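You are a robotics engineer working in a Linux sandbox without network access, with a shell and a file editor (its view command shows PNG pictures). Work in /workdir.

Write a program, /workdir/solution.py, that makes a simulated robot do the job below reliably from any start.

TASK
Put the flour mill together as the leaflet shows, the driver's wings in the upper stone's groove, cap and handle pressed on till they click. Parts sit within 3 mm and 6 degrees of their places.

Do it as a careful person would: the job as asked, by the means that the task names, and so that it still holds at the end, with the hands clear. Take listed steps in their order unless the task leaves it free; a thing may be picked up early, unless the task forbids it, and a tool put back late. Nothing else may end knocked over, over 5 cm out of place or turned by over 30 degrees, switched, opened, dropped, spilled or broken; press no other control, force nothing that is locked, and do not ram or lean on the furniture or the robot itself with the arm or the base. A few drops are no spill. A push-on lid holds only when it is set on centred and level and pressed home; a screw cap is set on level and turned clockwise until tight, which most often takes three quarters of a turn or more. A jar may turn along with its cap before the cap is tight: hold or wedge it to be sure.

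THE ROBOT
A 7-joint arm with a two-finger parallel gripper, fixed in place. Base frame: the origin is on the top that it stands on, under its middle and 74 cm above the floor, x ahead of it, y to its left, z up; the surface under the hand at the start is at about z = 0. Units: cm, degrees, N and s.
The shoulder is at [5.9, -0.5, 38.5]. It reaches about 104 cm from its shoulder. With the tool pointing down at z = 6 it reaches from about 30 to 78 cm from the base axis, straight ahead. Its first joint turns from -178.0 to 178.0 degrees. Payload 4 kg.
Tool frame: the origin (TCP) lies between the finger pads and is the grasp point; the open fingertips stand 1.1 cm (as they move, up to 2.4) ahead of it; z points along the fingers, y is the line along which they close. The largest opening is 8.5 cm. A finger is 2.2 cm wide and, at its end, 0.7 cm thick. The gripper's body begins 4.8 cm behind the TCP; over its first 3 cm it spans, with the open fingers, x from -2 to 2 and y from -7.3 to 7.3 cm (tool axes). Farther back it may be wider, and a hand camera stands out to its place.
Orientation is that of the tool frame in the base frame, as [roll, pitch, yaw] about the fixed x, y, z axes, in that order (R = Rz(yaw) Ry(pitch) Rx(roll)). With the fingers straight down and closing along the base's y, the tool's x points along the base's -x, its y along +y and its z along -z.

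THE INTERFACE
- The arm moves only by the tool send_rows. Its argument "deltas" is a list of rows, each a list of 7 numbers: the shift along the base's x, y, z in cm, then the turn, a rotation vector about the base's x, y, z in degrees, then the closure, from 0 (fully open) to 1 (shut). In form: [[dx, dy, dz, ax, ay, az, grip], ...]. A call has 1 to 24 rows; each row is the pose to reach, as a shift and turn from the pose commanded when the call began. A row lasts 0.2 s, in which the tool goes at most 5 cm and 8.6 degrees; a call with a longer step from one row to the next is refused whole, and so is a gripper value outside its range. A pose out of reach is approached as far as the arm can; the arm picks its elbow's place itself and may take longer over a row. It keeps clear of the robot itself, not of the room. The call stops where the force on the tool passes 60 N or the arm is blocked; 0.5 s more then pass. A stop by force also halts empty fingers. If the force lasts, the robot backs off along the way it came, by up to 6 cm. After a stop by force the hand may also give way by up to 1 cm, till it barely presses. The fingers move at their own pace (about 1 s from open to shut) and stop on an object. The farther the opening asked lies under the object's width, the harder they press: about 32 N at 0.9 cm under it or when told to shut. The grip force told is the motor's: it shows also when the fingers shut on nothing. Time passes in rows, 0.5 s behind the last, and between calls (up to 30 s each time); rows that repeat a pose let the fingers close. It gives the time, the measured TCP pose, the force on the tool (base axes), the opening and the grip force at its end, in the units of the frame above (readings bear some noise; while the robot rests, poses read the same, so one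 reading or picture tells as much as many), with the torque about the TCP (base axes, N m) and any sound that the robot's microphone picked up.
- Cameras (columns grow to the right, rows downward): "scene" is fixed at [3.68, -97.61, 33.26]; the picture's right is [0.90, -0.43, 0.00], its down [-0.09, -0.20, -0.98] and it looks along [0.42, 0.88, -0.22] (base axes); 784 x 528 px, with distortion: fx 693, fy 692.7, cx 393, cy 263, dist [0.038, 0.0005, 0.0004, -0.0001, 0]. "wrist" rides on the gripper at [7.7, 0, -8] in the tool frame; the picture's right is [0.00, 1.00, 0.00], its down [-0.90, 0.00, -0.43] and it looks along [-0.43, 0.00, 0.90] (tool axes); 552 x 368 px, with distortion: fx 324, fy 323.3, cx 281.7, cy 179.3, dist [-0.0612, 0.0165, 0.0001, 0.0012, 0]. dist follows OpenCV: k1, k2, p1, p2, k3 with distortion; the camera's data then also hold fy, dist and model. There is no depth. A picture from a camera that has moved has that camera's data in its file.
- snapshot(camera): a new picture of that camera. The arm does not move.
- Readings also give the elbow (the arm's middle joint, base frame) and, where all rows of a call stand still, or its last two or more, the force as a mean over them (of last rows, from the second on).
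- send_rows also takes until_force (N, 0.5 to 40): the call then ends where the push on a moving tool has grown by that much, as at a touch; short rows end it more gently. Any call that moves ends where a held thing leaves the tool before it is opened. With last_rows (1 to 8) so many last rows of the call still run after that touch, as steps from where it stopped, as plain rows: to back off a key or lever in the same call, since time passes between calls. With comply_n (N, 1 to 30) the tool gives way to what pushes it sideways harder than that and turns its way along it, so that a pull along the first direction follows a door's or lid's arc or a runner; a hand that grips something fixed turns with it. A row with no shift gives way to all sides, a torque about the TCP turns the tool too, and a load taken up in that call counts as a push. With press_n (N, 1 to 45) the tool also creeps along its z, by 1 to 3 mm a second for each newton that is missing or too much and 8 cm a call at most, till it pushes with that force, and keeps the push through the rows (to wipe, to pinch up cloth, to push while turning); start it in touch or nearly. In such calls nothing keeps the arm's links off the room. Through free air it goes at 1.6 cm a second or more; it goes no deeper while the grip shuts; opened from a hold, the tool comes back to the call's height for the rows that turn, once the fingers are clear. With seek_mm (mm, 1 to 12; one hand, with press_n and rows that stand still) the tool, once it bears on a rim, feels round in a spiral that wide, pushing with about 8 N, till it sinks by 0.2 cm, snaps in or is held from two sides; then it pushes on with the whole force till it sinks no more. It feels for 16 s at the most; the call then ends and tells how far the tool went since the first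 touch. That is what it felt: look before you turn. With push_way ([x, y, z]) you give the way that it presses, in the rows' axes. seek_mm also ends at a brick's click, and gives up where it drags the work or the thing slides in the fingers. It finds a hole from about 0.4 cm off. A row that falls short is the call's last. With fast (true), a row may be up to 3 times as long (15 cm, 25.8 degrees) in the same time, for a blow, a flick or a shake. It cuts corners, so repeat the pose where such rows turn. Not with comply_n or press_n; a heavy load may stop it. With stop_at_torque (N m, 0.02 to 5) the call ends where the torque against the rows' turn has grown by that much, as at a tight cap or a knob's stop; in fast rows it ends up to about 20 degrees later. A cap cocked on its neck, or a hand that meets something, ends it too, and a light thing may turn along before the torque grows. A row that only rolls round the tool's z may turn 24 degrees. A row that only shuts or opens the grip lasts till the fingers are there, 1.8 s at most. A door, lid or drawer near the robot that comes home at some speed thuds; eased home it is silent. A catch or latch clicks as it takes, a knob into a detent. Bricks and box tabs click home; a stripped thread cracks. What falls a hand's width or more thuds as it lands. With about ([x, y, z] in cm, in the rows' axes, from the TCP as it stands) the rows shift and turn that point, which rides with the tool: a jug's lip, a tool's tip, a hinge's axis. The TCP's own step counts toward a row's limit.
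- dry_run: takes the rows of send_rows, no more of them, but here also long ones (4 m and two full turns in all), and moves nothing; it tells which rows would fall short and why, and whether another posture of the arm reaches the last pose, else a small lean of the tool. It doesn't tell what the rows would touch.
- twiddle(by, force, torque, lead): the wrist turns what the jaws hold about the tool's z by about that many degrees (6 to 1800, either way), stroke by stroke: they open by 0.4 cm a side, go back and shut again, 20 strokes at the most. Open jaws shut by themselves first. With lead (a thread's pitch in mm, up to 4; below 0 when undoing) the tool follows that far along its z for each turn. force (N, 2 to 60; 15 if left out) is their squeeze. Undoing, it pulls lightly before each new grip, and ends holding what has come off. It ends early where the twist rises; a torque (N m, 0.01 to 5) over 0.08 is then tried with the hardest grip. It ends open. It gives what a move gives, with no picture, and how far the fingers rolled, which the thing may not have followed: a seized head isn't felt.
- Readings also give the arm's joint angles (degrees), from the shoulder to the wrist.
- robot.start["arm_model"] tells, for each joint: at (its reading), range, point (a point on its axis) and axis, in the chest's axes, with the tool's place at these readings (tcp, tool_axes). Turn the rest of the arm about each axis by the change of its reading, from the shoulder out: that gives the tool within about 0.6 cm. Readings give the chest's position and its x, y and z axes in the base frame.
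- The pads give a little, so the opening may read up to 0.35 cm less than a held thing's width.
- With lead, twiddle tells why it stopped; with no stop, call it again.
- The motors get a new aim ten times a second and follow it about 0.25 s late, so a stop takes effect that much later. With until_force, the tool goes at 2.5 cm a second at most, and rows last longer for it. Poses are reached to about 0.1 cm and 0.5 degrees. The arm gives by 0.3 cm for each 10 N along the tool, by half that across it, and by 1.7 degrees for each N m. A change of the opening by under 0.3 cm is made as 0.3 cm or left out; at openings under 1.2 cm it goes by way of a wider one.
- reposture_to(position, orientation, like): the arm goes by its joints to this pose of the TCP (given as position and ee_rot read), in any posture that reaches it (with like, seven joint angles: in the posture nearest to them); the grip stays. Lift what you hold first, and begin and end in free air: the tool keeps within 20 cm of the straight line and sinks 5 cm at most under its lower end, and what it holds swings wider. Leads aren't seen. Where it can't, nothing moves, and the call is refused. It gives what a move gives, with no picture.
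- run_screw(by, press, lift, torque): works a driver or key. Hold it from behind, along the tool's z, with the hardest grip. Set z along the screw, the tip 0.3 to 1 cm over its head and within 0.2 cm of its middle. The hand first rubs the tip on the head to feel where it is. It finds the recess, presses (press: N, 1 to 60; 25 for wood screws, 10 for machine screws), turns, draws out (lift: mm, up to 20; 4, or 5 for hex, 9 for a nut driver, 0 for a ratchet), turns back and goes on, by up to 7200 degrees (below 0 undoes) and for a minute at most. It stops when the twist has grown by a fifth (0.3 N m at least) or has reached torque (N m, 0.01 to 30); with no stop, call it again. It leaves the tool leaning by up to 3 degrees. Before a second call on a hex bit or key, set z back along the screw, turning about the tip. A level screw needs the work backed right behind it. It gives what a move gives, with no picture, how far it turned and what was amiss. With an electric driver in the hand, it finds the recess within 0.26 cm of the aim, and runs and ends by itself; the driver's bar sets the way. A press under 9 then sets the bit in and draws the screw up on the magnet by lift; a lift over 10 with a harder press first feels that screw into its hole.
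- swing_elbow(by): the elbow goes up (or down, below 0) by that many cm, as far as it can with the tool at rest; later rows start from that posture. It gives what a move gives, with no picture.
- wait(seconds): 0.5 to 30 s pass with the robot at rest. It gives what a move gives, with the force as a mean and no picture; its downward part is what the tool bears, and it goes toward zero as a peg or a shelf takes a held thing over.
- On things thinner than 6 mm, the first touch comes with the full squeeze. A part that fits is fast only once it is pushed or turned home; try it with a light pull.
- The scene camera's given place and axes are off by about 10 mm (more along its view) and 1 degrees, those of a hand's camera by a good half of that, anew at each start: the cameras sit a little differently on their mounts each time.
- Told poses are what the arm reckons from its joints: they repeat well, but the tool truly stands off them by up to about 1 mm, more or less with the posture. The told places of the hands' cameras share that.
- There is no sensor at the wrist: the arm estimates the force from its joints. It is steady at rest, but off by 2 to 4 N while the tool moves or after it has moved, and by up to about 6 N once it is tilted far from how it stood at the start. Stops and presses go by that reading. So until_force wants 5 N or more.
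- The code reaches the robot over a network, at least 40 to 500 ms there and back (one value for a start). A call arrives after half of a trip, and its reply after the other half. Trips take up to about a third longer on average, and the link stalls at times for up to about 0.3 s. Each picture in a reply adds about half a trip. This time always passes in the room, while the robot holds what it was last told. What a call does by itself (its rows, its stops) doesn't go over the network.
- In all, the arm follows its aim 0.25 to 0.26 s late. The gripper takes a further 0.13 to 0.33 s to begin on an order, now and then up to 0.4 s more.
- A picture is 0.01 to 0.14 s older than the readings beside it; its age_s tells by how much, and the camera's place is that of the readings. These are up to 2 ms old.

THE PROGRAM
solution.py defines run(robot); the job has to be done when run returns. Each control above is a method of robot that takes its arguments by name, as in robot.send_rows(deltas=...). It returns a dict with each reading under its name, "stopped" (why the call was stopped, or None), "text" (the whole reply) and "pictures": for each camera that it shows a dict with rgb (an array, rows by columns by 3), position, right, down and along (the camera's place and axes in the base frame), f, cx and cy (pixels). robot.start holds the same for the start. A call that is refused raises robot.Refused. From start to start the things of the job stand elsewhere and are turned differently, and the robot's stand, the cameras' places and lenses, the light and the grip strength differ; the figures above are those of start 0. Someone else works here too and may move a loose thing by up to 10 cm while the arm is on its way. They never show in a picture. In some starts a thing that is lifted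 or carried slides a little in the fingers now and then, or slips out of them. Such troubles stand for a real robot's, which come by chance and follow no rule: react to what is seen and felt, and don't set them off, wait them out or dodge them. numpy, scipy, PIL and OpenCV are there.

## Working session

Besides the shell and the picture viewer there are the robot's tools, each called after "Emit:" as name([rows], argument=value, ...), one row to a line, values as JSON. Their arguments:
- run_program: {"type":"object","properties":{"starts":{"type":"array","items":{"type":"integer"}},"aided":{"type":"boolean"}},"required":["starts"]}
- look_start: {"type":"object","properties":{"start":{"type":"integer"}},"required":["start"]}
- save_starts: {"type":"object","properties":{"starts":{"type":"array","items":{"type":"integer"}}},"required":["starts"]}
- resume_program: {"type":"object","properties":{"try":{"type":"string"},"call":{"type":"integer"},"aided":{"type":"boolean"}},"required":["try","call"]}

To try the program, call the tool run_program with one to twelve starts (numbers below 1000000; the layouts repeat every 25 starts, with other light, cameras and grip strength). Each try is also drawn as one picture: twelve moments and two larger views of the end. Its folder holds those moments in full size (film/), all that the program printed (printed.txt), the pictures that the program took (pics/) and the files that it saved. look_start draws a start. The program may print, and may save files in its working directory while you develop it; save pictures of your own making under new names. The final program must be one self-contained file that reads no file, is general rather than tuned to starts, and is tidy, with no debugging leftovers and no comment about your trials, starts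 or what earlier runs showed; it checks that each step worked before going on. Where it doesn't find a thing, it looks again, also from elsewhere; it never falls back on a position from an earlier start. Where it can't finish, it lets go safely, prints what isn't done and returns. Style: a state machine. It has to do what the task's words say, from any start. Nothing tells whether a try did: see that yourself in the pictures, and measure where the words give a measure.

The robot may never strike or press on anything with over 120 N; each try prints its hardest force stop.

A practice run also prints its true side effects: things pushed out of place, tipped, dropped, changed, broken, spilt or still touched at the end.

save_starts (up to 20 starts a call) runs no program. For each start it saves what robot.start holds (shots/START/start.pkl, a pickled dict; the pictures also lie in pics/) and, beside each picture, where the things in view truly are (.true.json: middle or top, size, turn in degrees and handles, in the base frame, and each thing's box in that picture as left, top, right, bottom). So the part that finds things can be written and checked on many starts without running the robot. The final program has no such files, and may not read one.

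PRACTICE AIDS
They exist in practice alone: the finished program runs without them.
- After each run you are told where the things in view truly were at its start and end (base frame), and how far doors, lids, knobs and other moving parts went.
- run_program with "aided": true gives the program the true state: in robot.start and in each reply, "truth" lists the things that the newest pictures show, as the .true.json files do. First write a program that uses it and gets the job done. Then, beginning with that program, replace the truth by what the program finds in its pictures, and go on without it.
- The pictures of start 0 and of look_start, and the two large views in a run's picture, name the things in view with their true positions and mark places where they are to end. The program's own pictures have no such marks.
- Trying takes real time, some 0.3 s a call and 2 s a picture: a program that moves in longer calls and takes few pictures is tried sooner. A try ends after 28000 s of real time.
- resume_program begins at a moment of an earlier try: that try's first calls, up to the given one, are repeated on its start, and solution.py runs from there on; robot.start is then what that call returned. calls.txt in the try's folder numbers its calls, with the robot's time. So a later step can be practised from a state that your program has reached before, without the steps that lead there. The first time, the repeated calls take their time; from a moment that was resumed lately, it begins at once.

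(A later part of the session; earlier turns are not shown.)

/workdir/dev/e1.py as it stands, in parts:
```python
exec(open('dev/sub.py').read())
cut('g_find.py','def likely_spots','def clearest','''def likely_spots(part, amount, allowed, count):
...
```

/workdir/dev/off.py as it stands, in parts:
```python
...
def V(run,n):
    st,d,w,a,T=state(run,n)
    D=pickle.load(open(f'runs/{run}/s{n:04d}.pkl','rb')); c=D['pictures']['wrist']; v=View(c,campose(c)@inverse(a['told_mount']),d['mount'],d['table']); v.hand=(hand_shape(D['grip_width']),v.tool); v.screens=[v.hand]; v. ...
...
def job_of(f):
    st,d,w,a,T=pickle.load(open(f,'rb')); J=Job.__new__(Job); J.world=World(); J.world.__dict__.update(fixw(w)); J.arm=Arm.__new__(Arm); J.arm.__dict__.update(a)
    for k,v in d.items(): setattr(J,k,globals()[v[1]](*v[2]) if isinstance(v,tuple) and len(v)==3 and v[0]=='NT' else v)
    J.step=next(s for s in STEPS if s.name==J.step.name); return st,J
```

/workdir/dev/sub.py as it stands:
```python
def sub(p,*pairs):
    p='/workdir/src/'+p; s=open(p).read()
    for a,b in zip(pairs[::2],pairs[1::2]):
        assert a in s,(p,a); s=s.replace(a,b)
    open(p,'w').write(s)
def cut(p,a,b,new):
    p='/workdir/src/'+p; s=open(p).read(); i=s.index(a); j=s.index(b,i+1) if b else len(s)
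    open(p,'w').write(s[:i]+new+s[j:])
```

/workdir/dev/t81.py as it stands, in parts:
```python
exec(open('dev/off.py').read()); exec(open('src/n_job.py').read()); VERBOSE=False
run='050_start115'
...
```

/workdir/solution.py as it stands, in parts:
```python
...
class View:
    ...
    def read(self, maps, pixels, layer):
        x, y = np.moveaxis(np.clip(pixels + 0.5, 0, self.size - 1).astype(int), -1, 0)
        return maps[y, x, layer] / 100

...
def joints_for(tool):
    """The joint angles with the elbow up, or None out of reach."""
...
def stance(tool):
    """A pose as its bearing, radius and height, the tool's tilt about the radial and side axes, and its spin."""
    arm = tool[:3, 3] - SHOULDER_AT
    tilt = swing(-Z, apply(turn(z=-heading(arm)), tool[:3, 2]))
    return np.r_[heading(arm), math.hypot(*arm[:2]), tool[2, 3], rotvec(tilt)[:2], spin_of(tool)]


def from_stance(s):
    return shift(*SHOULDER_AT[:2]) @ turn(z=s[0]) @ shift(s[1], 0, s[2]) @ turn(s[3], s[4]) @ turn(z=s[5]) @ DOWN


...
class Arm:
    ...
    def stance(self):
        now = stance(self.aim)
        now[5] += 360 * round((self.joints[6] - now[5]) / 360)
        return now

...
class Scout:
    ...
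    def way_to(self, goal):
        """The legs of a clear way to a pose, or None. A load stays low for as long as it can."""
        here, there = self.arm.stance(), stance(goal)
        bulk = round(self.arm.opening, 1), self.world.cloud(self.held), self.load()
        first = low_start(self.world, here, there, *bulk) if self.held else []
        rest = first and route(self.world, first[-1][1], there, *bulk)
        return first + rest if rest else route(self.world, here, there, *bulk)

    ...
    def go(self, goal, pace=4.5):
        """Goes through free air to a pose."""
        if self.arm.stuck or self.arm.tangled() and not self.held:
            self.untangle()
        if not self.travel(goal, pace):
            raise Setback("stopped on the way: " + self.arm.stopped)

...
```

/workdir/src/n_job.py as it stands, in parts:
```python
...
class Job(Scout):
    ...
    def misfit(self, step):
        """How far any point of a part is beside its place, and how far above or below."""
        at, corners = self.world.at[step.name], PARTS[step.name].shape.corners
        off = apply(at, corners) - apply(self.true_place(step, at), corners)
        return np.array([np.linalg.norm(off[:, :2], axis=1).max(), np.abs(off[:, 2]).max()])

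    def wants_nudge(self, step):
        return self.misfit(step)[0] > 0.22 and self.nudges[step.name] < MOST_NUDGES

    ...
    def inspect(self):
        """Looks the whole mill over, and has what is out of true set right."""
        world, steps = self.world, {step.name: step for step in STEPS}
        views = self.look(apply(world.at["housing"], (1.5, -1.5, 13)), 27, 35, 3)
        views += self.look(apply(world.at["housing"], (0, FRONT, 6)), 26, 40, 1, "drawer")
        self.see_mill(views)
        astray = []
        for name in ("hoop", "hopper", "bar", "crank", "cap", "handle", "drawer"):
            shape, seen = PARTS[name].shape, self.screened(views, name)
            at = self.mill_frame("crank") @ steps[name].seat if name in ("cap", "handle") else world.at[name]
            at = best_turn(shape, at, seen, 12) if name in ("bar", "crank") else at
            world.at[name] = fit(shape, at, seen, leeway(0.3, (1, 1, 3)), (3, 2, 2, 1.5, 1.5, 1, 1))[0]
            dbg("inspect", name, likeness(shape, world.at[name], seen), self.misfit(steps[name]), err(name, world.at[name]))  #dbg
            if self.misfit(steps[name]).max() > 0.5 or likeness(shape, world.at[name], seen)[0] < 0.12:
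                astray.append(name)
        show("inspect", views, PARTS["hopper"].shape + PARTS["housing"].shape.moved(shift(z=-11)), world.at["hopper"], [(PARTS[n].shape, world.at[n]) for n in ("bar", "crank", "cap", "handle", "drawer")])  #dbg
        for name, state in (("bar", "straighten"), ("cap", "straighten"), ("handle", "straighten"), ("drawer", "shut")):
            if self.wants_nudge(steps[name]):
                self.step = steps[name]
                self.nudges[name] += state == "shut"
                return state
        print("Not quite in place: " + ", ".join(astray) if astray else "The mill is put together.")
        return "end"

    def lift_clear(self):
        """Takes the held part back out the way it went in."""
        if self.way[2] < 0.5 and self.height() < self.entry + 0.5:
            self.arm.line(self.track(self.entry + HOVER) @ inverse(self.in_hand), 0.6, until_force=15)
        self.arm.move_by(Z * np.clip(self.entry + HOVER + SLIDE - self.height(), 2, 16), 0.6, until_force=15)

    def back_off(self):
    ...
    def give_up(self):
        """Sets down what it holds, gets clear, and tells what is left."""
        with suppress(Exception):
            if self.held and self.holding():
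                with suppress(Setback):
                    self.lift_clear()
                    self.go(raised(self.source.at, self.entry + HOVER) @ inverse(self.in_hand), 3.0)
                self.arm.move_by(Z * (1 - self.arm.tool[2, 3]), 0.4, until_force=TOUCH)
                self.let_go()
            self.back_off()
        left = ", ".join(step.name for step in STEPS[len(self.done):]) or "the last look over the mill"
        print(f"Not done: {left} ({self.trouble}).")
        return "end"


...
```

View /workdir/tmp/end.png

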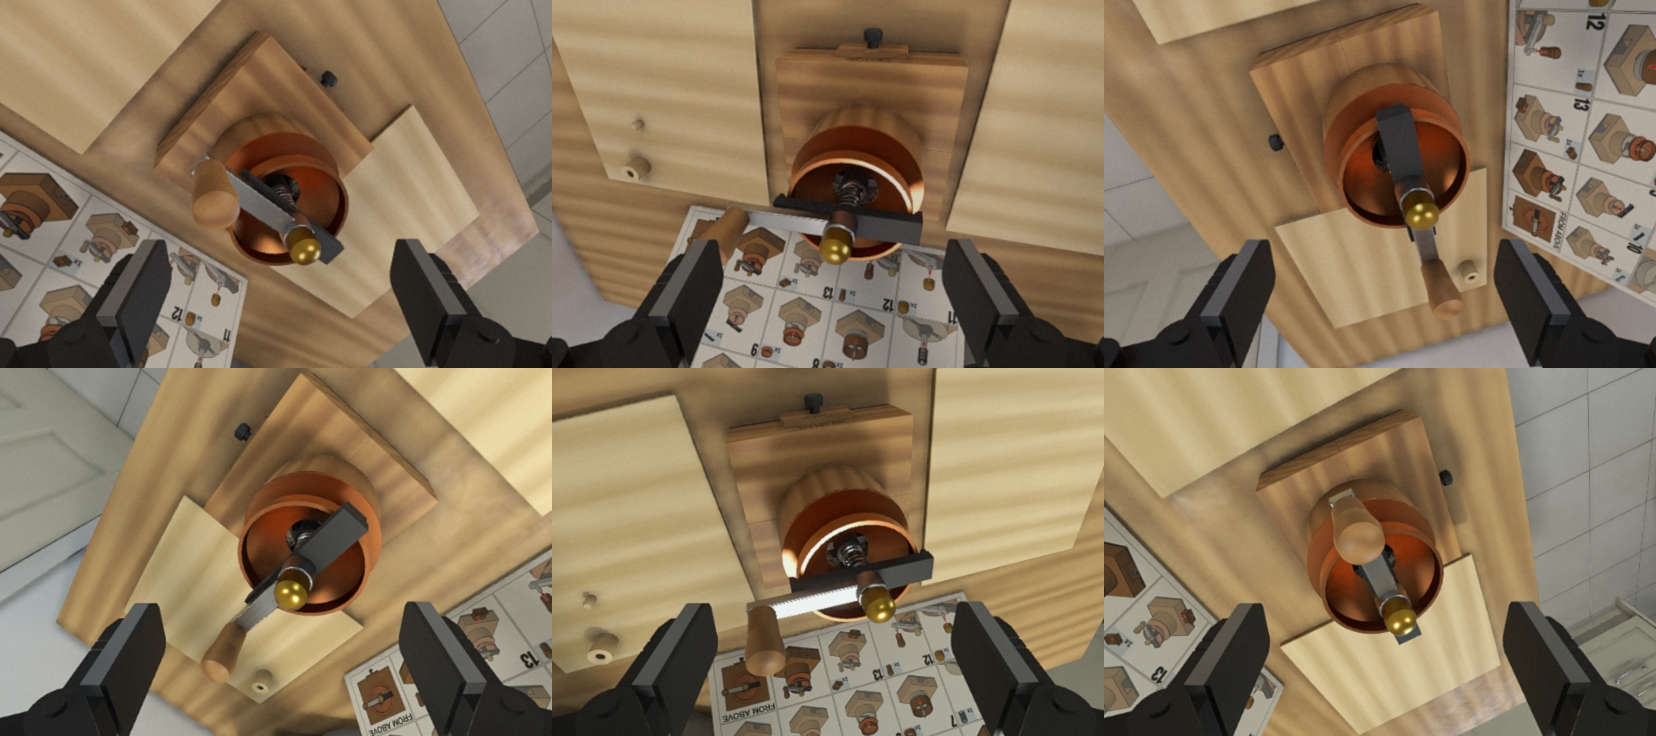

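```bash
cd /workdir && python - <<'EOF'
exec(open('dev/sub.py').read())
sub('n_job.py','''        return self.misfit(step)[0] > 0.22 and self.nudges''','''        return self.misfit(step)[0] > (0.16 if step.name == "cap" else 0.22) and self.nudges''',
'''else "The mill is put together.")
        return "end"
''','''else "The mill is put together.")
        return "withdraw"

    def withdraw(self):
        """Takes the hand up and well away from the work."""
        with suppress(Exception):
            self.go(from_stance([np.clip(self.arm.stance()[0], -45, 45), 42, 47, 0, -10, 0]))
        return "end"
''','''({self.trouble}).")
        return "end"''','''({self.trouble}).")
        return "withdraw"''')
EOF
cat > dev/t83.py <<'EOF'
exec(open('dev/off.py').read()); exec(open('src/n_job.py').read()); VERBOSE=False
for d in sorted(glob.glob('runs/050_*')+glob.glob('runs/055_start1*')+glob.glob('runs/048_*')):
    fs=sorted(glob.glob(d+'/ck*')); ss=sorted(glob.glob(d+'/s[01]*.pkl'))
    if not fs or not ss: continue
    st,J=job_of(fs[-1]); v=V(d[5:],int(ss[-1][-8:-4])); J.arm.aim=J.arm.tool=v.tool; J.arm.joints=joints_for(v.tool); J.arm.opening=8.52; J.held=None
    legs=J.way_to(from_stance([np.clip(J.arm.stance()[0],-45,45),42,47,0,-10,0])); print(d[5:],st,legs and len(legs),end=' | ')
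EOF
python dev/t83.py; echo; dev/final.sh; cp solution.py tmp/final_059.py; python -c "import solution"; head -40 solution.py; grep -n -i -E "open\(|pickle|truth|start [0-9]|trial|earlier run|import " solution.py
```

```text
048_start75 inspect 1 | 048_start76 inspect 1 | 048_start77 inspect 1 | 048_start80 inspect 1 | 048_start85 inspect 1 | 048_start88 inspect 1 | 048_start89 inspect 1 | 048_start90 inspect 1 | 048_start91 give_up 1 | 048_start92 inspect 1 | 048_start95 inspect 1 | 048_start99 inspect 1 | 050_start112 inspect 1 | 050_start113 inspect 1 | 050_start114 inspect 1 | 050_start115 inspect 1 | 050_start116 inspect 1 | 050_start117 give_up 1 | 050_start118 inspect 1 | 050_start119 inspect 1 | 050_start120 inspect 1 | 050_start121 inspect 1 | 050_start122 inspect 1 | 050_start124 give_up 1 | 055_start144 inspect 1 | 055_start151 inspect 1 | 055_start153 inspect 1 | 
unused: []
long lines: []
lint done
2576 solution.py
"""Puts the flour mill together.

The hand camera surveys the table, and is calibrated on the mill's housing. Each part is found by matching a model
of it to the edges and colours in the pictures. Then, in the leaflet's order, it is picked up, seen again between the
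fingers, lowered to its seat by feel, pressed home where it needs that, and checked by eye. The state machine is Job.
"""

import copy
import math
from collections import Counter, namedtuple
from contextlib import suppress
from functools import cached_property, lru_cache
from itertools import combinations, product

import cv2
import numpy as np
from scipy.linalg import block_diag
from scipy.spatial import KDTree
from scipy.spatial.transform import Rotation

# ----------------------------------------------------------------------------
# Poses: 4 x 4 matrices, in cm and degrees
# ----------------------------------------------------------------------------

X, Y, Z = np.eye(3)


def unit(v):
    v = np.asarray(v, float)
    return v / np.maximum(np.linalg.norm(v, axis=-1, keepdims=True), 1e-12)


def pose(place=(0, 0, 0), axes=None):
    out = np.eye(4)
    out[:3, 3] = place
    if axes is not None:
        out[:3, :3] = axes
    return out


8:import copy
9:import math
10:from collections import Counter, namedtuple
11:from contextlib import suppress
12:from functools import cached_property, lru_cache
13:from itertools import combinations, product
15:import cv2
16:import numpy as np
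17:from scipy.linalg import block_diag
18:from scipy.spatial import KDTree
19:from scipy.spatial.transform import Rotation
```

Emit:
run_program(starts=[184,185,186,187,188,189,215,191,192,194,197,203])

```text
start 184: the program ran to its end; ended at 1840 s after 806 calls; force stops 0; side effects: none; picture: runs/059_start184/film.png
truly, at the start (base frame, cm): flour mill housing middle [51.2, 10.3, 3.5], turned 138.0 degrees; bed stone middle [76.0, 4.5, 2.1], turned 31.0 degrees; runner stone middle [92.4, -8.8, 1.9], turned 29.0 degrees; wooden hoop middle [74.9, -17.5, 3.7], turned -137.0 degrees; flour drawer middle [62.2, -7.3, 2.9], turned 134.0 degrees; spindle middle [23.0, 25.1, 8.8], turned 135.0 degrees; winged driver middle [42.8, 30.3, 2.2], turned 151.0 degrees; short spring middle [33.1, 29.0, 2.6], turned -17.0 degrees; hopper middle [34.6, 18.4, 3.3], turned 135.0 degrees; bearing bar middle [53.7, 28.0, 1.4], turned -30.0 degrees; mill crank middle [27.5, 34.6, 2.5], turned 73.0 degrees; crank handle middle [39.6, 41.1, 2.2], turned -40.0 degrees; spindle cap middle [40.4, 47.0, 1.0], turned 97.0 degrees; hopper board middle [35.0, 28.6, 1.9], turned 135.0 degrees
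truly, at the end (base frame, cm): flour mill housing middle [51.2, 10.3, 3.5], turned 138.0 degrees; runner stone middle [50.4, 9.4, 9.5], turned 138.0 degrees; wooden hoop middle [50.4, 9.4, 8.9], turned -89.0 degrees; flour drawer middle [55.0, 14.3, 2.7], turned 138.0 degrees; winged driver middle [50.5, 9.3, 11.0], turned -43.0 degrees; short spring middle [50.5, 9.3, 13.8], turned -46.0 degrees; hopper middle [50.4, 9.3, 13.3], turned 46.0 degrees; bearing bar middle [50.5, 9.3, 15.8], turned 137.0 degrees; mill crank middle [47.6, 12.0, 18.1], turned 137.0 degrees; crank handle middle [44.5, 14.9, 19.8], turned 80.0 degrees; spindle cap middle [50.5, 9.3, 19.3], turned 72.0 degrees
Setback with the runner stone: it has moved.
The mill is put together.

start 185: the program ran to its end; ended at 2206 s after 912 calls; force stops 0; side effects: none; picture: runs/059_start185/film.png
truly, at the start (base frame, cm): flour mill housing middle [52.0, -9.3, 3.5], turned 44.0 degrees; bed stone middle [46.3, -30.9, 2.1], turned -158.0 degrees; runner stone middle [35.1, -49.0, 2.0], turned 76.0 degrees; wooden hoop middle [21.2, -28.0, 3.7], turned 22.0 degrees; flour drawer middle [37.1, -22.0, 2.9], turned 106.0 degrees; spindle middle [67.5, 19.4, 8.8], turned 45.0 degrees; winged driver middle [66.3, -3.0, 2.2], turned -129.0 degrees; short spring middle [85.6, 4.7, 2.6], turned -161.0 degrees; hopper middle [60.8, 7.8, 3.3], turned 45.0 degrees; bearing bar middle [73.8, -4.0, 1.9], turned 45.0 degrees; mill crank middle [77.8, 9.9, 2.5], turned 45.0 degrees; crank handle middle [82.2, 8.0, 2.2], turned -65.0 degrees; spindle cap middle [77.8, 15.4, 2.0], turned 30.0 degrees; millstone board middle [34.2, -29.9, 0.5], turned 39.0 degrees
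truly, at the end (base frame, cm): flour mill housing middle [52.0, -9.3, 3.5], turned 44.0 degrees; runner stone middle [51.2, -8.3, 9.5], turned -135.0 degrees; wooden hoop middle [51.2, -8.4, 8.9], turned -53.0 degrees; flour drawer middle [55.8, -13.3, 2.7], turned 44.0 degrees; spindle middle [51.2, -8.4, 11.8], turned 42.0 degrees; winged driver middle [51.2, -8.4, 11.0], turned -135.0 degrees; short spring middle [51.2, -8.4, 13.8], turned -90.0 degrees; hopper middle [51.2, -8.4, 13.3], turned 14.0 degrees; bearing bar middle [51.2, -8.4, 15.8], turned 43.0 degrees; mill crank middle [54.1, -5.6, 18.1], turned 44.0 degrees; crank handle middle [57.1, -2.7, 19.8], turned -171.0 degrees; spindle cap middle [51.2, -8.4, 19.3], turned 87.0 degrees
Setback with the bar: it has slipped out of the fingers.
Setback with the handle: stopped on the way: stopped in row 13: the held thing left the tool; the commanded pose is now the measured one.
Setback with the handle: no clear way.
The mill is put together.

start 186: the program ran to its end; ended at 1955 s after 805 calls; force stops 0; side effects: none; picture: runs/059_start186/film.png
truly, at the start (base frame, cm): flour mill housing middle [52.4, -11.3, 3.5], turned 45.0 degrees; bed stone middle [44.5, -33.7, 2.1], turned -116.0 degrees; runner stone middle [25.6, -42.5, 2.1], turned -170.0 degrees; wooden hoop middle [17.9, -25.0, 3.6], turned 133.0 degrees; flour drawer middle [32.2, -16.5, 2.9], turned 112.0 degrees; spindle middle [67.5, 19.4, 8.8], turned 45.0 degrees; winged driver middle [67.7, 14.6, 2.2], turned -136.0 degrees; short spring middle [71.1, 13.1, 2.6], turned 45.0 degrees; hopper middle [59.3, 5.4, 3.3], turned -36.0 degrees; bearing bar middle [71.2, -6.4, 1.9], turned -15.0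 degrees; mill crank middle [77.8, 9.9, 2.5], turned 45.0 degrees; crank handle middle [74.9, 17.3, 2.2], turned -178.0 degrees; spindle cap middle [85.7, -1.7, 1.0], turned -168.0 degrees; millstone board middle [33.2, -31.2, 0.5], turned 48.0 degrees
truly, at the end (base frame, cm): flour mill housing middle [52.4, -11.4, 3.5], turned 45.0 degrees; runner stone middle [51.6, -10.5, 9.5], turned -135.0 degrees; wooden hoop middle [51.6, -10.5, 8.9], turned -90.0 degrees; flour drawer middle [56.2, -15.3, 2.7], turned 45.0 degrees; winged driver middle [51.5, -10.5, 11.0], turned 45.0 degrees; short spring middle [51.5, -10.5, 13.8], turned 13.0 degrees; hopper middle [51.5, -10.5, 13.3], turned -83.0 degrees; bearing bar middle [51.5, -10.5, 15.8], turned -135.0 degrees; mill crank middle [54.3, -7.6, 18.1], turned 44.0 degrees; crank handle middle [57.3, -4.7, 19.8], turned -79.0 degrees; spindle cap middle [51.5, -10.4, 19.3], turned 173.0 degrees
The mill is put together.

start 187: the program ran to its end; ended at 1917 s after 870 calls; force stops 0; side effects: none; picture: runs/059_start187/film.png
truly, at the start (base frame, cm): flour mill housing middle [52.8, 7.0, 3.5], turned 133.0 degrees; bed stone middle [78.3, -3.4, 2.1], turned -91.0 degrees; runner stone middle [88.6, -14.1, 1.9], turned -65.0 degrees; wooden hoop middle [74.9, -26.4, 3.5], turned -32.0 degrees; flour drawer middle [61.4, -11.4, 2.9], turned 108.0 degrees; spindle middle [23.0, 25.1, 8.8], turned 135.0 degrees; winged driver middle [46.3, 22.4, 2.2], turned 29.0 degrees; short spring middle [29.3, 28.6, 2.6], turned 135.0 degrees; hopper middle [34.6, 18.4, 3.3], turned 135.0 degrees; bearing bar middle [48.4, 35.0, 1.9], turned -50.0 degrees; mill crank middle [30.1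, 38.1, 2.5], turned 40.0 degrees; crank handle middle [38.7, 43.1, 2.2], turned -61.0 degrees; spindle cap middle [41.1, 32.7, 2.0], turned 109.0 degrees; flour mill leaflet middle [36.5, -12.2, 13.3], turned 137.0 degrees; millstone board middle [72.2, -9.1, 0.5], turned 134.0 degrees
truly, at the end (base frame, cm): flour mill housing middle [52.8, 7.0, 3.5], turned 133.0 degrees; runner stone middle [51.9, 6.2, 9.5], turned 134.0 degrees; wooden hoop middle [51.9, 6.2, 8.9], turned 177.0 degrees; flour drawer middle [56.7, 10.9, 2.7], turned 133.0 degrees; spindle middle [51.9, 6.2, 11.8], turned -138.0 degrees; winged driver middle [51.9, 6.2, 11.0], turned 134.0 degrees; short spring middle [51.9, 6.2, 13.8], turned 157.0 degrees; hopper middle [51.9, 6.2, 13.3], turned 104.0 degrees; bearing bar middle [52.0, 6.2, 15.8], turned -47.0 degrees; mill crank middle [49.2, 9.2, 18.1], turned 133.0 degrees; crank handle middle [46.4, 12.3, 19.8], turned 113.0 degrees; spindle cap middle [51.9, 6.2, 19.3], turned 115.0 degrees
Setback with the spindle: it has slipped out of the fingers.
Setback with the drawer: it has slipped out of the fingers.
The mill is put together.

start 188: the program ran to its end; ended at 1953 s after 784 calls; force stops 0; side effects: none; picture: runs/059_start188/film.png
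truly, at the start (base frame, cm): flour mill housing middle [54.6, -6.0, 3.5], turned 47.0 degrees; bed stone middle [46.2, -20.9, 2.1], turned 35.0 degrees; runner stone middle [31.2, -41.6, 2.1], turned 151.0 degrees; wooden hoop middle [20.3, -18.4, 3.7], turned -179.0 degrees; flour drawer middle [35.5, -13.4, 2.9], turned 39.0 degrees; spindle middle [67.5, 26.5, 8.8], turned 45.0 degrees; winged driver middle [65.5, 3.6, 2.2], turned -118.0 degrees; short spring middle [71.1, 20.2, 2.6], turned 45.0 degrees; hopper middle [60.8, 14.8, 3.3], turned 45.0 degrees; bearing bar middle [73.8, 3.0, 1.9], turned 45.0 degrees; mill crank middle [75.6, 16.0, 2.5], turned 50.0 degrees; crank handle middle [86.5, 14.5, 2.2], turned -70.0 degrees; spindle cap middle [82.2, 16.5, 2.0], turned 44.0 degrees; flour mill leaflet middle [31.3, 15.7, 13.3], turned 46.0 degrees; hopper board middle [71.1, 14.5, 1.9], turned 45.0 degrees; millstone board middle [33.5, -23.0, 0.5], turned 39.0 degrees
truly, at the end (base frame, cm): flour mill housing middle [54.6, -6.0, 3.5], turned 47.0 degrees; bed stone middle [53.7, -5.1, 7.3], turned -79.0 degrees; runner stone middle [53.8, -5.2, 9.5], turned -133.0 degrees; wooden hoop middle [53.7, -5.1, 8.9], turned 108.0 degrees; flour drawer middle [58.6, -9.8, 2.7], turned 47.0 degrees; spindle middle [53.7, -5.1, 11.8], turned 46.0 degrees; winged driver middle [53.7, -5.1, 11.0], turned -133.0 degrees; short spring middle [53.8, -5.1, 13.8], turned 15.0 degrees; hopper middle [53.7, -5.2, 13.3], turned 92.0 degrees; bearing bar middle [53.8, -5.2, 15.8], turned 47.0 degrees; mill crank middle [56.5, -2.2, 18.1], turned 46.0 degrees; crank handle middle [59.4, 0.8, 19.8], turned -38.0 degrees; spindle cap middle [53.7, -5.1, 19.3],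 turned 96.0 degrees
Setback with the handle: there is no room to grip it.
The mill is put together.

start 189: the program ran to its end; ended at 1881 s after 835 calls; force stops 0; side effects: none; picture: runs/059_start189/film.png
truly, at the start (base frame, cm): flour mill housing middle [55.6, 6.3, 3.5], turned 137.0 degrees; bed stone middle [77.8, -6.6, 2.1], turned 34.0 degrees; runner stone middle [91.2, -14.0, 2.1], turned -18.0 degrees; wooden hoop middle [74.6, -32.1, 3.3], turned -137.0 degrees; flour drawer middle [60.9, -14.7, 2.9], turned -141.0 degrees; spindle middle [26.5, 21.6, 8.8], turned 135.0 degrees; winged driver middle [46.3, 21.6, 2.2], turned 135.0 degrees; short spring middle [29.1, 29.8, 2.6], turned 8.0 degrees; hopper middle [38.2, 14.8, 3.3], turned 135.0 degrees; bearing bar middle [50.0, 27.8, 1.9], turned 135.0 degrees; mill crank middle [35.6, 33.5, 2.5], turned -63.0 degrees; crank handle middle [45.8, 43.0, 1.2], turned 14.0 degrees; spindle cap middle [49.4, 38.3, 1.0], turned -107.0 degrees; hopper board middle [38.5, 25.1, 1.9], turned 135.0 degrees
truly, at the end (base frame, cm): flour mill housing middle [55.6, 6.3, 3.5], turned 137.0 degrees; runner stone middle [54.8, 5.5, 9.5], turned -44.0 degrees; wooden hoop middle [54.8, 5.4, 8.9], turned -107.0 degrees; flour drawer middle [59.3, 10.3, 2.7], turned 137.0 degrees; spindle middle [54.8, 5.3, 11.8], turned 47.0 degrees; winged driver middle [54.9, 5.3, 11.0], turned 136.0 degrees; short spring middle [54.9, 5.3, 13.8], turned -100.0 degrees; hopper middle [54.8, 5.4, 13.3], turned 34.0 degrees; bearing bar middle [54.9, 5.3, 15.8], turned 137.0 degrees; mill crank middle [52.0, 8.1, 18.1], turned 137.0 degrees; crank handle middle [48.9, 11.0, 19.8], turned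 43.0 degrees; spindle cap middle [54.9, 5.3, 19.3], turned -176.0 degrees
The mill is put together.

start 215: the program ran to its end; ended at 2353 s after 869 calls; force stops 0; side effects: none; picture: runs/059_start215/film.png
truly, at the start (base frame, cm): flour mill housing middle [51.4, -11.3, 3.5], turned 48.0 degrees; bed stone middle [49.4, -33.1, 2.1], turned -61.0 degrees; runner stone middle [34.9, -50.4, 1.9], turned -77.0 degrees; wooden hoop middle [21.0, -26.2, 3.7], turned -171.0 degrees; flour drawer middle [35.6, -20.6, 2.9], turned 45.0 degrees; spindle middle [67.5, 19.4, 8.8], turned 45.0 degrees; winged driver middle [70.1, 0.2, 2.2], turned -165.0 degrees; short spring middle [71.1, 13.1, 2.6], turned 45.0 degrees; hopper middle [60.8, 7.8, 3.3], turned 45.0 degrees; bearing bar middle [75.9, -8.0, 1.9], turned -124.0 degrees; mill crank middle [77.8, 9.9, 2.5], turned 45.0 degrees; crank handle middle [85.3, -2.2, 1.2], turned -74.0 degrees; spindle cap middle [90.0, 3.1, 1.1], turned -134.0 degrees; flour mill leaflet middle [36.5, 11.8, 13.3], turned 45.0 degrees; millstone board middle [34.7, -30.3, 0.5], turned 45.0 degrees
truly, at the end (base frame, cm): flour mill housing middle [51.4, -11.3, 3.5], turned 48.0 degrees; bed stone middle [50.4, -10.5, 7.3], turned -103.0 degrees; runner stone middle [50.5, -10.4, 9.5], turned -132.0 degrees; wooden hoop middle [50.5, -10.4, 8.9], turned 86.0 degrees; flour drawer middle [55.4, -15.0, 2.7], turned 48.0 degrees; spindle middle [50.4, -10.5, 11.8], turned -43.0 degrees; winged driver middle [50.5, -10.5, 11.0], turned 48.0 degrees; short spring middle [50.5, -10.5, 13.8], turned -41.0 degrees; hopper middle [50.4, -10.5, 13.3], turned 1.0 degrees; bearing bar middle [50.5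, -10.5, 15.8], turned -132.0 degrees; mill crank middle [53.1, -7.6, 18.1], turned 47.0 degrees; crank handle middle [56.0, -4.6, 19.8], turned -55.0 degrees; spindle cap middle [50.4, -10.6, 19.3], turned 102.0 degrees
Setback with the cap: the fingers did not close on it.
Setback with the cap: there is no room to grip it.
Setback with the handle: there is no room to grip it.
The mill is put together.

start 191: the program ran to its end; ended at 2226 s after 852 calls; force stops 0; side effects: none; picture: runs/059_start191/film.png
truly, at the start (base frame, cm): flour mill housing middle [55.0, -14.0, 3.5], turned 42.0 degrees; bed stone middle [43.4, -39.1, 2.1], turned 140.0 degrees; runner stone middle [29.9, -42.2, 2.1], turned -52.0 degrees; wooden hoop middle [13.9, -27.6, 3.5], turned 40.0 degrees; flour drawer middle [29.7, -19.4, 2.9], turned 15.0 degrees; spindle middle [67.5, 19.4, 8.8], turned 45.0 degrees; winged driver middle [69.4, 1.9, 2.2], turned -173.0 degrees; short spring middle [76.2, 16.5, 2.6], turned -96.0 degrees; hopper middle [60.8, 7.8, 3.3], turned 45.0 degrees; bearing bar middle [78.3, -3.8, 1.4], turned -49.0 degrees; mill crank middle [77.8, 9.9, 2.5], turned 45.0 degrees; crank handle middle [79.1, 1.7, 2.2], turned -92.0 degrees; spindle cap middle [87.3, 4.0, 2.0], turned -135.0 degrees; millstone board middle [31.0, -32.7, 0.5], turned 43.0 degrees
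truly, at the end (base frame, cm): flour mill housing middle [55.0, -14.0, 3.5], turned 42.0 degrees; runner stone middle [54.3, -13.0, 9.5], turned 43.0 degrees; wooden hoop middle [54.3, -13.1, 8.9], turned -54.0 degrees; flour drawer middle [58.6, -18.2, 2.7], turned 42.0 degrees; spindle middle [54.2, -13.1, 11.8], turned -50.0 degrees; winged driver middle [54.2, -13.1, 11.0], turned 42.0 degrees; short spring middle [54.3, -13.1, 13.8], turned -20.0 degrees; hopper middle [54.2, -13.1, 13.3], turned 71.0 degrees; bearing bar middle [54.2, -13.0, 15.8], turned 42.0 degrees; mill crank middle [57.2, -10.4, 18.1], turned 42.0 degrees; crank handle middle [60.3, -7.6, 19.8], turned -83.0 degrees; spindle cap middle [54.2, -13.1, 19.3], turned -72.0 degrees
The mill is put together.

start 192: the program ran to its end; ended at 2417 s after 1098 calls; force stops 0; side effects: none; picture: runs/059_start192/film.png
truly, at the start (base frame, cm): flour mill housing middle [53.8, 2.9, 3.5], turned 135.0 degrees; bed stone middle [71.2, -3.6, 2.1], turned -20.0 degrees; runner stone middle [87.5, -15.5, 2.1], turned 138.0 degrees; wooden hoop middle [68.2, -31.5, 3.6], turned -179.0 degrees; flour drawer middle [61.2, -17.0, 2.9], turned -29.0 degrees; spindle middle [23.0, 18.0, 8.8], turned 135.0 degrees; winged driver middle [43.6, 19.3, 2.2], turned 164.0 degrees; short spring middle [38.7, 31.8, 2.6], turned 164.0 degrees; hopper middle [34.7, 7.6, 3.3], turned -128.0 degrees; bearing bar middle [46.5, 24.3, 1.9], turned 135.0 degrees; mill crank middle [30.7, 27.3, 2.5], turned 126.0 degrees; crank handle middle [45.6, 31.4, 2.2], turned 33.0 degrees; spindle cap middle [42.5, 40.3, 1.0], turned -75.0 degrees; flour mill leaflet middle [32.6, -16.8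, 13.3], turned 135.0 degrees; millstone board middle [72.3, -15.1, 0.5], turned 134.0 degrees
truly, at the end (base frame, cm): flour mill housing middle [53.8, 2.9, 3.5], turned 135.0 degrees; runner stone middle [53.0, 2.0, 9.5], turned 135.0 degrees; wooden hoop middle [53.0, 2.0, 8.9], turned -118.0 degrees; flour drawer middle [57.6, 6.8, 2.7], turned 135.0 degrees; winged driver middle [53.0, 1.9, 11.0], turned 135.0 degrees; short spring middle [53.1, 2.0, 13.8], turned 152.0 degrees; hopper middle [52.9, 2.0, 13.3], turned 41.0 degrees; bearing bar middle [53.0, 2.0, 15.8], turned 135.0 degrees; mill crank middle [50.2, 4.7, 18.1], turned 135.0 degrees; crank handle middle [47.2, 7.7, 19.8], turned 107.0 degrees; spindle cap middle [53.0, 1.9, 19.3], turned 138.0 degrees
Setback with the hopper: it is not on the mill.
The mill is put together.

start 194: the program ran to its end; ended at 1837 s after 803 calls; force stops 0; side effects: none; picture: runs/059_start194/film.png
truly, at the start (base frame, cm): flour mill housing middle [45.9, -7.5, 3.5], turned 46.0 degrees; bed stone middle [40.8, -26.8, 2.1], turned 134.0 degrees; runner stone middle [32.4, -37.5, 2.1], turned -56.0 degrees; wooden hoop middle [12.7, -27.3, 3.7], turned 155.0 degrees; flour drawer middle [26.2, -10.6, 2.9], turned 179.0 degrees; spindle middle [60.5, 26.5, 8.8], turned 45.0 degrees; winged driver middle [60.5, 6.7, 2.2], turned 45.0 degrees; short spring middle [70.7, 7.5, 2.6], turned -27.0 degrees; hopper middle [53.7, 14.8, 3.3], turned 45.0 degrees; bearing bar middle [64.9, -3.0, 1.4], turned -90.0 degrees; mill crank middle [70.7, 17.0, 2.5], turned 45.0 degrees; crank handle middle [67.6, 24.1, 2.2], turned 129.0 degrees; spindle cap middle [78.3, 5.7, 1.4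], turned 112.0 degrees; flour mill leaflet middle [29.4, 17.8, 13.3], turned 44.0 degrees; hopper board middle [64.0, 14.5, 1.9], turned 45.0 degrees
truly, at the end (base frame, cm): flour mill housing middle [45.9, -7.5, 3.5], turned 46.0 degrees; wooden hoop middle [45.1, -6.6, 8.9], turned 53.0 degrees; flour drawer middle [49.9, -11.3, 2.7], turned 46.0 degrees; spindle middle [45.0, -6.6, 11.8], turned -45.0 degrees; winged driver middle [45.1, -6.6, 11.0], turned 46.0 degrees; short spring middle [45.0, -6.6, 13.8], turned -34.0 degrees; hopper middle [45.1, -6.6, 13.3], turned -120.0 degrees; bearing bar middle [45.1, -6.7, 15.8], turned -134.0 degrees; mill crank middle [47.8, -3.8, 18.1], turned 45.0 degrees; crank handle middle [50.8, -0.8, 19.8], turned 54.0 degrees; spindle cap middle [45.0, -6.6, 19.4], turned 73.0 degrees
The mill is put together.

start 197: the program ran to its end; ended at 2528 s after 941 calls; force stops 0; side effects: none; picture: runs/059_start197/film.png
truly, at the start (base frame, cm): flour mill housing middle [55.7, 2.6, 3.5], turned 137.0 degrees; bed stone middle [78.4, -6.9, 2.1], turned -119.0 degrees; runner stone middle [85.0, -20.3, 2.1], turned 68.0 degrees; wooden hoop middle [68.2, -30.6, 3.7], turned -41.0 degrees; flour drawer middle [64.4, -14.7, 2.9], turned 40.0 degrees; spindle middle [23.0, 18.0, 8.8], turned 135.0 degrees; winged driver middle [29.9, 19.5, 2.2], turned 18.0 degrees; short spring middle [45.3, 35.5, 1.0], turned 134.0 degrees; hopper middle [37.2, 10.0, 3.3], turned -134.0 degrees; bearing bar middle [46.5, 24.3, 1.9], turned 135.0 degrees; mill crank middle [35.1, 26.5, 2.5], turned 121.0 degrees; crank handle middle [25.9, 27.7, 2.2], turned 10.0 degrees; spindle cap middle [37.0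, 37.6, 2.0], turned -15.0 degrees; hopper board middle [35.0, 21.6, 1.9], turned 135.0 degrees
truly, at the end (base frame, cm): flour mill housing middle [55.7, 2.6, 3.5], turned 137.0 degrees; runner stone middle [54.9, 1.7, 9.5], turned -43.0 degrees; wooden hoop middle [54.9, 1.7, 8.9], turned -7.0 degrees; flour drawer middle [59.4, 6.6, 2.7], turned 137.0 degrees; winged driver middle [54.9, 1.6, 11.0], turned 136.0 degrees; short spring middle [54.9, 1.6, 13.8], turned -38.0 degrees; hopper middle [54.8, 1.6, 13.3], turned 136.0 degrees; bearing bar middle [54.9, 1.6, 15.8], turned -44.0 degrees; mill crank middle [52.1, 4.3, 18.1], turned 136.0 degrees; crank handle middle [49.1, 7.2, 19.8], turned 94.0 degrees; spindle cap middle [55.0, 1.6, 19.3], turned -142.0 degrees
The mill is put together.

start 203: the program ran to its end; ended at 2102 s after 832 calls; force stops 0; side effects: none; picture: runs/059_start203/film.png
truly, at the start (base frame, cm): flour mill housing middle [55.7, 6.2, 3.5], turned 135.0 degrees; bed stone middle [76.5, -4.1, 2.1], turned 145.0 degrees; runner stone middle [87.5, -21.1, 2.1], turned -93.0 degrees; wooden hoop middle [67.3, -29.5, 3.7], turned -44.0 degrees; flour drawer middle [61.9, -10.7, 2.9], turned -55.0 degrees; spindle middle [23.4, 17.4, 8.8], turned 138.0 degrees; winged driver middle [46.2, 17.1, 2.2], turned 162.0 degrees; short spring middle [38.1, 29.2, 2.6], turned -97.0 degrees; hopper middle [35.4, 11.3, 3.3], turned 138.0 degrees; bearing bar middle [42.5, 25.1, 1.9], turned 50.0 degrees; mill crank middle [32.3, 28.1, 2.5], turned 138.0 degrees; crank handle middle [26.0, 26.6, 2.2], turned -160.0 degrees; spindle cap middle [43.0, 36.5, 1.4], turned 73.0 degrees; hopper board middle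 [35.2, 21.6, 1.9], turned 138.0 degrees
truly, at the end (base frame, cm): flour mill housing middle [55.7, 6.2, 3.5], turned 135.0 degrees; bed stone middle [54.9, 5.3, 7.3], turned 84.0 degrees; runner stone middle [55.0, 5.2, 9.5], turned 135.0 degrees; wooden hoop middle [54.9, 5.3, 8.9], turned -32.0 degrees; flour drawer middle [59.7, 10.0, 2.7], turned 135.0 degrees; spindle middle [54.8, 5.3, 11.8], turned -135.0 degrees; winged driver middle [54.9, 5.3, 11.0], turned -46.0 degrees; short spring middle [54.9, 5.4, 13.8], turned -54.0 degrees; hopper middle [54.9, 5.3, 13.3], turned -91.0 degrees; bearing bar middle [54.9, 5.2, 15.8], turned -45.0 degrees; mill crank middle [52.1, 8.2, 18.1], turned 134.0 degrees; crank handle middle [49.2, 11.2, 19.8], turned 77.0 degrees; spindle cap middle [54.9, 5.3, 19.3], turned -48.0 degrees
The mill is put together.
```

```bash
cd /workdir && python - <<'EOF'
s=open('dev/m49.py').read()
i=s.index('D={'); j=s.index('N=[')
D='''D={184:[(51.2,10.3,138),(50.4,9.4),(55.0,14.3,138),None,(50.5,9.3),(50.4,9.3),(50.5,9.3,137),(47.6,12.0,137),(44.5,14.9),(50.5,9.3),(50.4,9.4,138),(50.5,9.3,-43)],
185:[(52.0,-9.3,44),(51.2,-8.4),(55.8,-13.3,44),(51.2,-8.4,42),(51.2,-8.4),(51.2,-8.4),(51.2,-8.4,43),(54.1,-5.6,44),(57.1,-2.7),(51.2,-8.4),(51.2,-8.3,-135),(51.2,-8.4,-135)],
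186:[(52.4,-11.4,45),(51.6,-10.5),(56.2,-15.3,45),None,(51.5,-10.5),(51.5,-10.5),(51.5,-10.5,-135),(54.3,-7.6,44),(57.3,-4.7),(51.5,-10.4),(51.6,-10.5,-135),(51.5,-10.5,45)],
187:[(52.8,7.0,133),(51.9,6.2),(56.7,10.9,133),(51.9,6.2,-138),(51.9,6.2),(51.9,6.2),(52.0,6.2,-47),(49.2,9.2,133),(46.4,12.3),(51.9,6.2),(51.9,6.2,134),(51.9,6.2,134)],
188:[(54.6,-6.0,47),(53.7,-5.1),(58.6,-9.8,47),(53.7,-5.1,46),(53.8,-5.1),(53.7,-5.2),(53.8,-5.2,47),(56.5,-2.2,46),(59.4,0.8),(53.7,-5.1),(53.8,-5.2,-133),(53.7,-5.1,-133)],
189:[(55.6,6.3,137),(54.8,5.4),(59.3,10.3,137),(54.8,5.3,47),(54.9,5.3),(54.8,5.4),(54.9,5.3,137),(52.0,8.1,137),(48.9,11.0),(54.9,5.3),(54.8,5.5,-44),(54.9,5.3,136)],
215:[(51.4,-11.3,48),(50.5,-10.4),(55.4,-15.0,48),(50.4,-10.5,-43),(50.5,-10.5),(50.4,-10.5),(50.5,-10.5,-132),(53.1,-7.6,47),(56.0,-4.6),(50.4,-10.6),(50.5,-10.4,-132),(50.5,-10.5,48)],
191:[(55.0,-14.0,42),(54.3,-13.1),(58.6,-18.2,42),(54.2,-13.1,-50),(54.3,-13.1),(54.2,-13.1),(54.2,-13.0,42),(57.2,-10.4,42),(60.3,-7.6),(54.2,-13.1),(54.3,-13.0,43),(54.2,-13.1,42)],
192:[(53.8,2.9,135),(53.0,2.0),(57.6,6.8,135),None,(53.1,2.0),(52.9,2.0),(53.0,2.0,135),(50.2,4.7,135),(47.2,7.7),(53.0,1.9),(53.0,2.0,135),(53.0,1.9,135)],
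194:[(45.9,-7.5,46),(45.1,-6.6),(49.9,-11.3,46),(45.0,-6.6,-45),(45.0,-6.6),(45.1,-6.6),(45.1,-6.7,-134),(47.8,-3.8,45),(50.8,-0.8),(45.0,-6.6),None,(45.1,-6.6,46)],
197:[(55.7,2.6,137),(54.9,1.7),(59.4,6.6,137),None,(54.9,1.6),(54.8,1.6),(54.9,1.6,-44),(52.1,4.3,136),(49.1,7.2),(55.0,1.6),(54.9,1.7,-43),(54.9,1.6,136)],
203:[(55.7,6.2,135),(54.9,5.3),(59.7,10.0,135),(54.8,5.3,-135),(54.9,5.4),(54.9,5.3),(54.9,5.2,-45),(52.1,8.2,134),(49.2,11.2),(54.9,5.3),(55.0,5.2,135),(54.9,5.3,-46)]}
'''
t=s[j:].replace("'cap']","'cap','runner','driver']",1).replace("per={","per={'runner':180,'driver':180,")
open('dev/m59.py','w').write(s[:i]+D+t)
EOF
python dev/m59.py; cmp solution.py tmp/final_059.py && echo same
```

```text
184 hoop 0.05 drawer 0.15/0 spring 0.15 hopper 0.08 bar 0.15/-1 crank 0.21/-1 handle 0.23 cap 0.15 runner 0.05/0 driver 0.15/-1
185 hoop 0.07 drawer 0.05/0 spindle 0.07/-2 spring 0.07 hopper 0.07 bar 0.07/-1 crank 0.09/0 handle 0.07 cap 0.07 runner 0.12/1 driver 0.07/1
186 hoop 0.09 drawer 0.09/0 spring 0.02 hopper 0.02 bar 0.02/0 crank 0.10/-1 handle 0.02 cap 0.12 runner 0.09/0 driver 0.02/0
187 hoop 0.05 drawer 0.19/0 spindle 0.05/-1 spring 0.05 hopper 0.05 bar 0.13/0 crank 0.13/0 handle 0.19 cap 0.05 runner 0.05/1 driver 0.05/1
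188 hoop 0.05 drawer 0.05/0 spindle 0.05/-1 spring 0.12 hopper 0.05 bar 0.13/0 crank 0.09/-1 handle 0.13 cap 0.05 runner 0.13/0 driver 0.05/0
189 hoop 0.05 drawer 0.06/0 spindle 0.10/0 spring 0.17 hopper 0.05 bar 0.17/0 crank 0.18/0 handle 0.15 cap 0.17 runner 0.13/-1 driver 0.17/-1
215 hoop 0.07 drawer 0.09/0 spindle 0.08/-1 spring 0.05 hopper 0.08 bar 0.05/0 crank 0.12/-1 handle 0.23 cap 0.15 runner 0.07/0 driver 0.05/0
191 hoop 0.14 drawer 0.14/0 spindle 0.05/-2 spring 0.14 hopper 0.05 bar 0.08/0 crank 0.06/0 handle 0.05 cap 0.05 runner 0.15/1 driver 0.05/0
192 hoop 0.09 drawer 0.09/0 spring 0.18 hopper 0.02 bar 0.09/0 crank 0.18/0 handle 0.14 cap 0.14 runner 0.09/0 driver 0.14/0
194 hoop 0.10 drawer 0.05/0 spindle 0.03/-1 spring 0.03 hopper 0.10 bar 0.12/0 crank 0.05/-1 handle 0.12 cap 0.03 driver 0.10/0
197 hoop 0.05 drawer 0.06/0 spring 0.10 hopper 0.10 bar 0.10/-1 crank 0.21/-1 handle 0.26 cap 0.17 runner 0.05/0 driver 0.10/-1
203 hoop 0.09 drawer 0.14/0 spindle 0.02/0 spring 0.12 hopper 0.09 bar 0.14/0 crank 0.13/-1 handle 0.20 cap 0.09 runner 0.22/0 driver 0.09/-1
same
```

View /workdir/runs/059_start192/film.png

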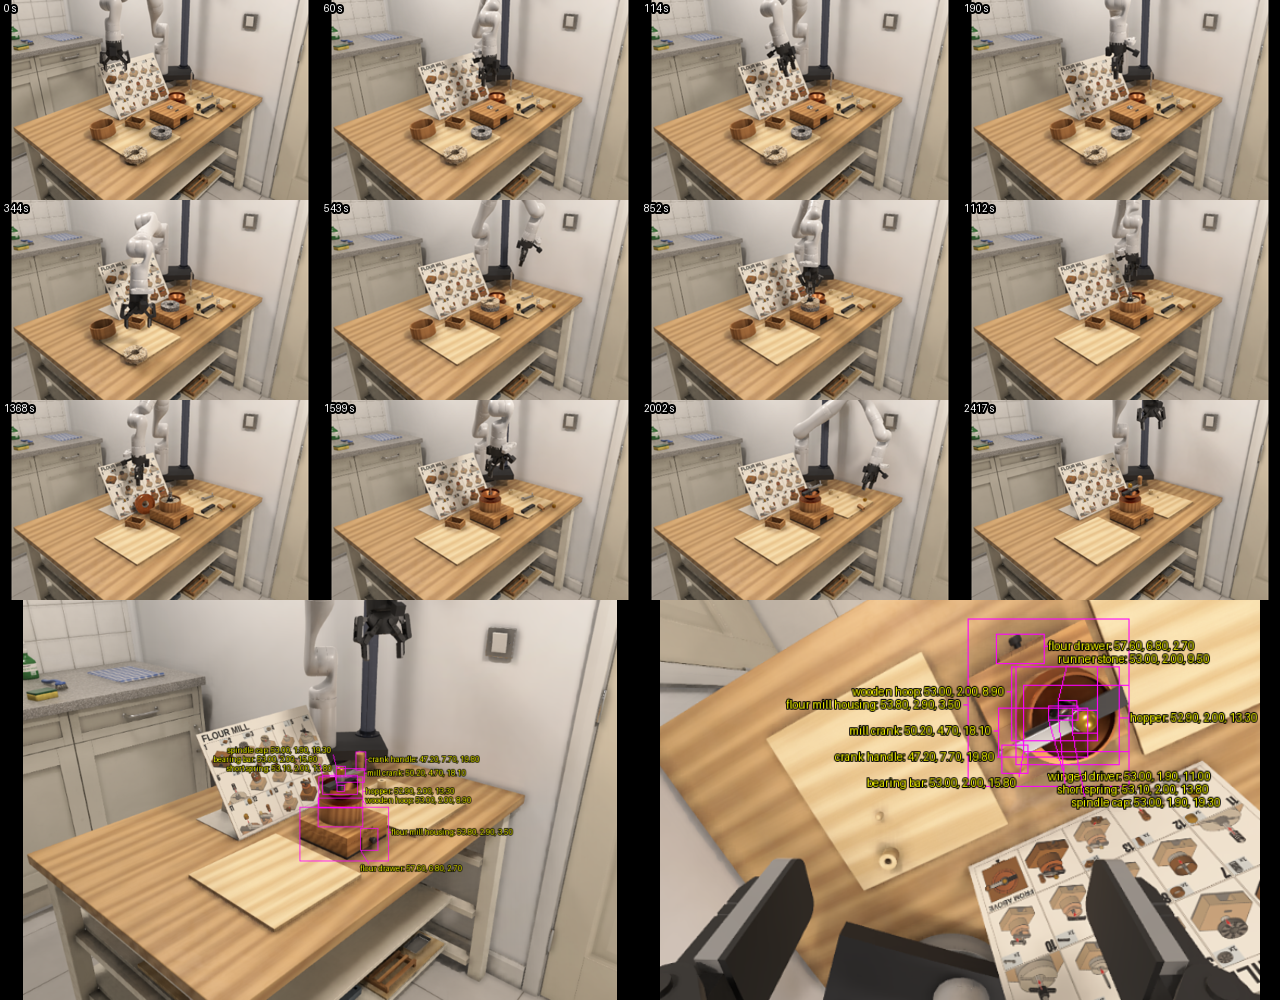

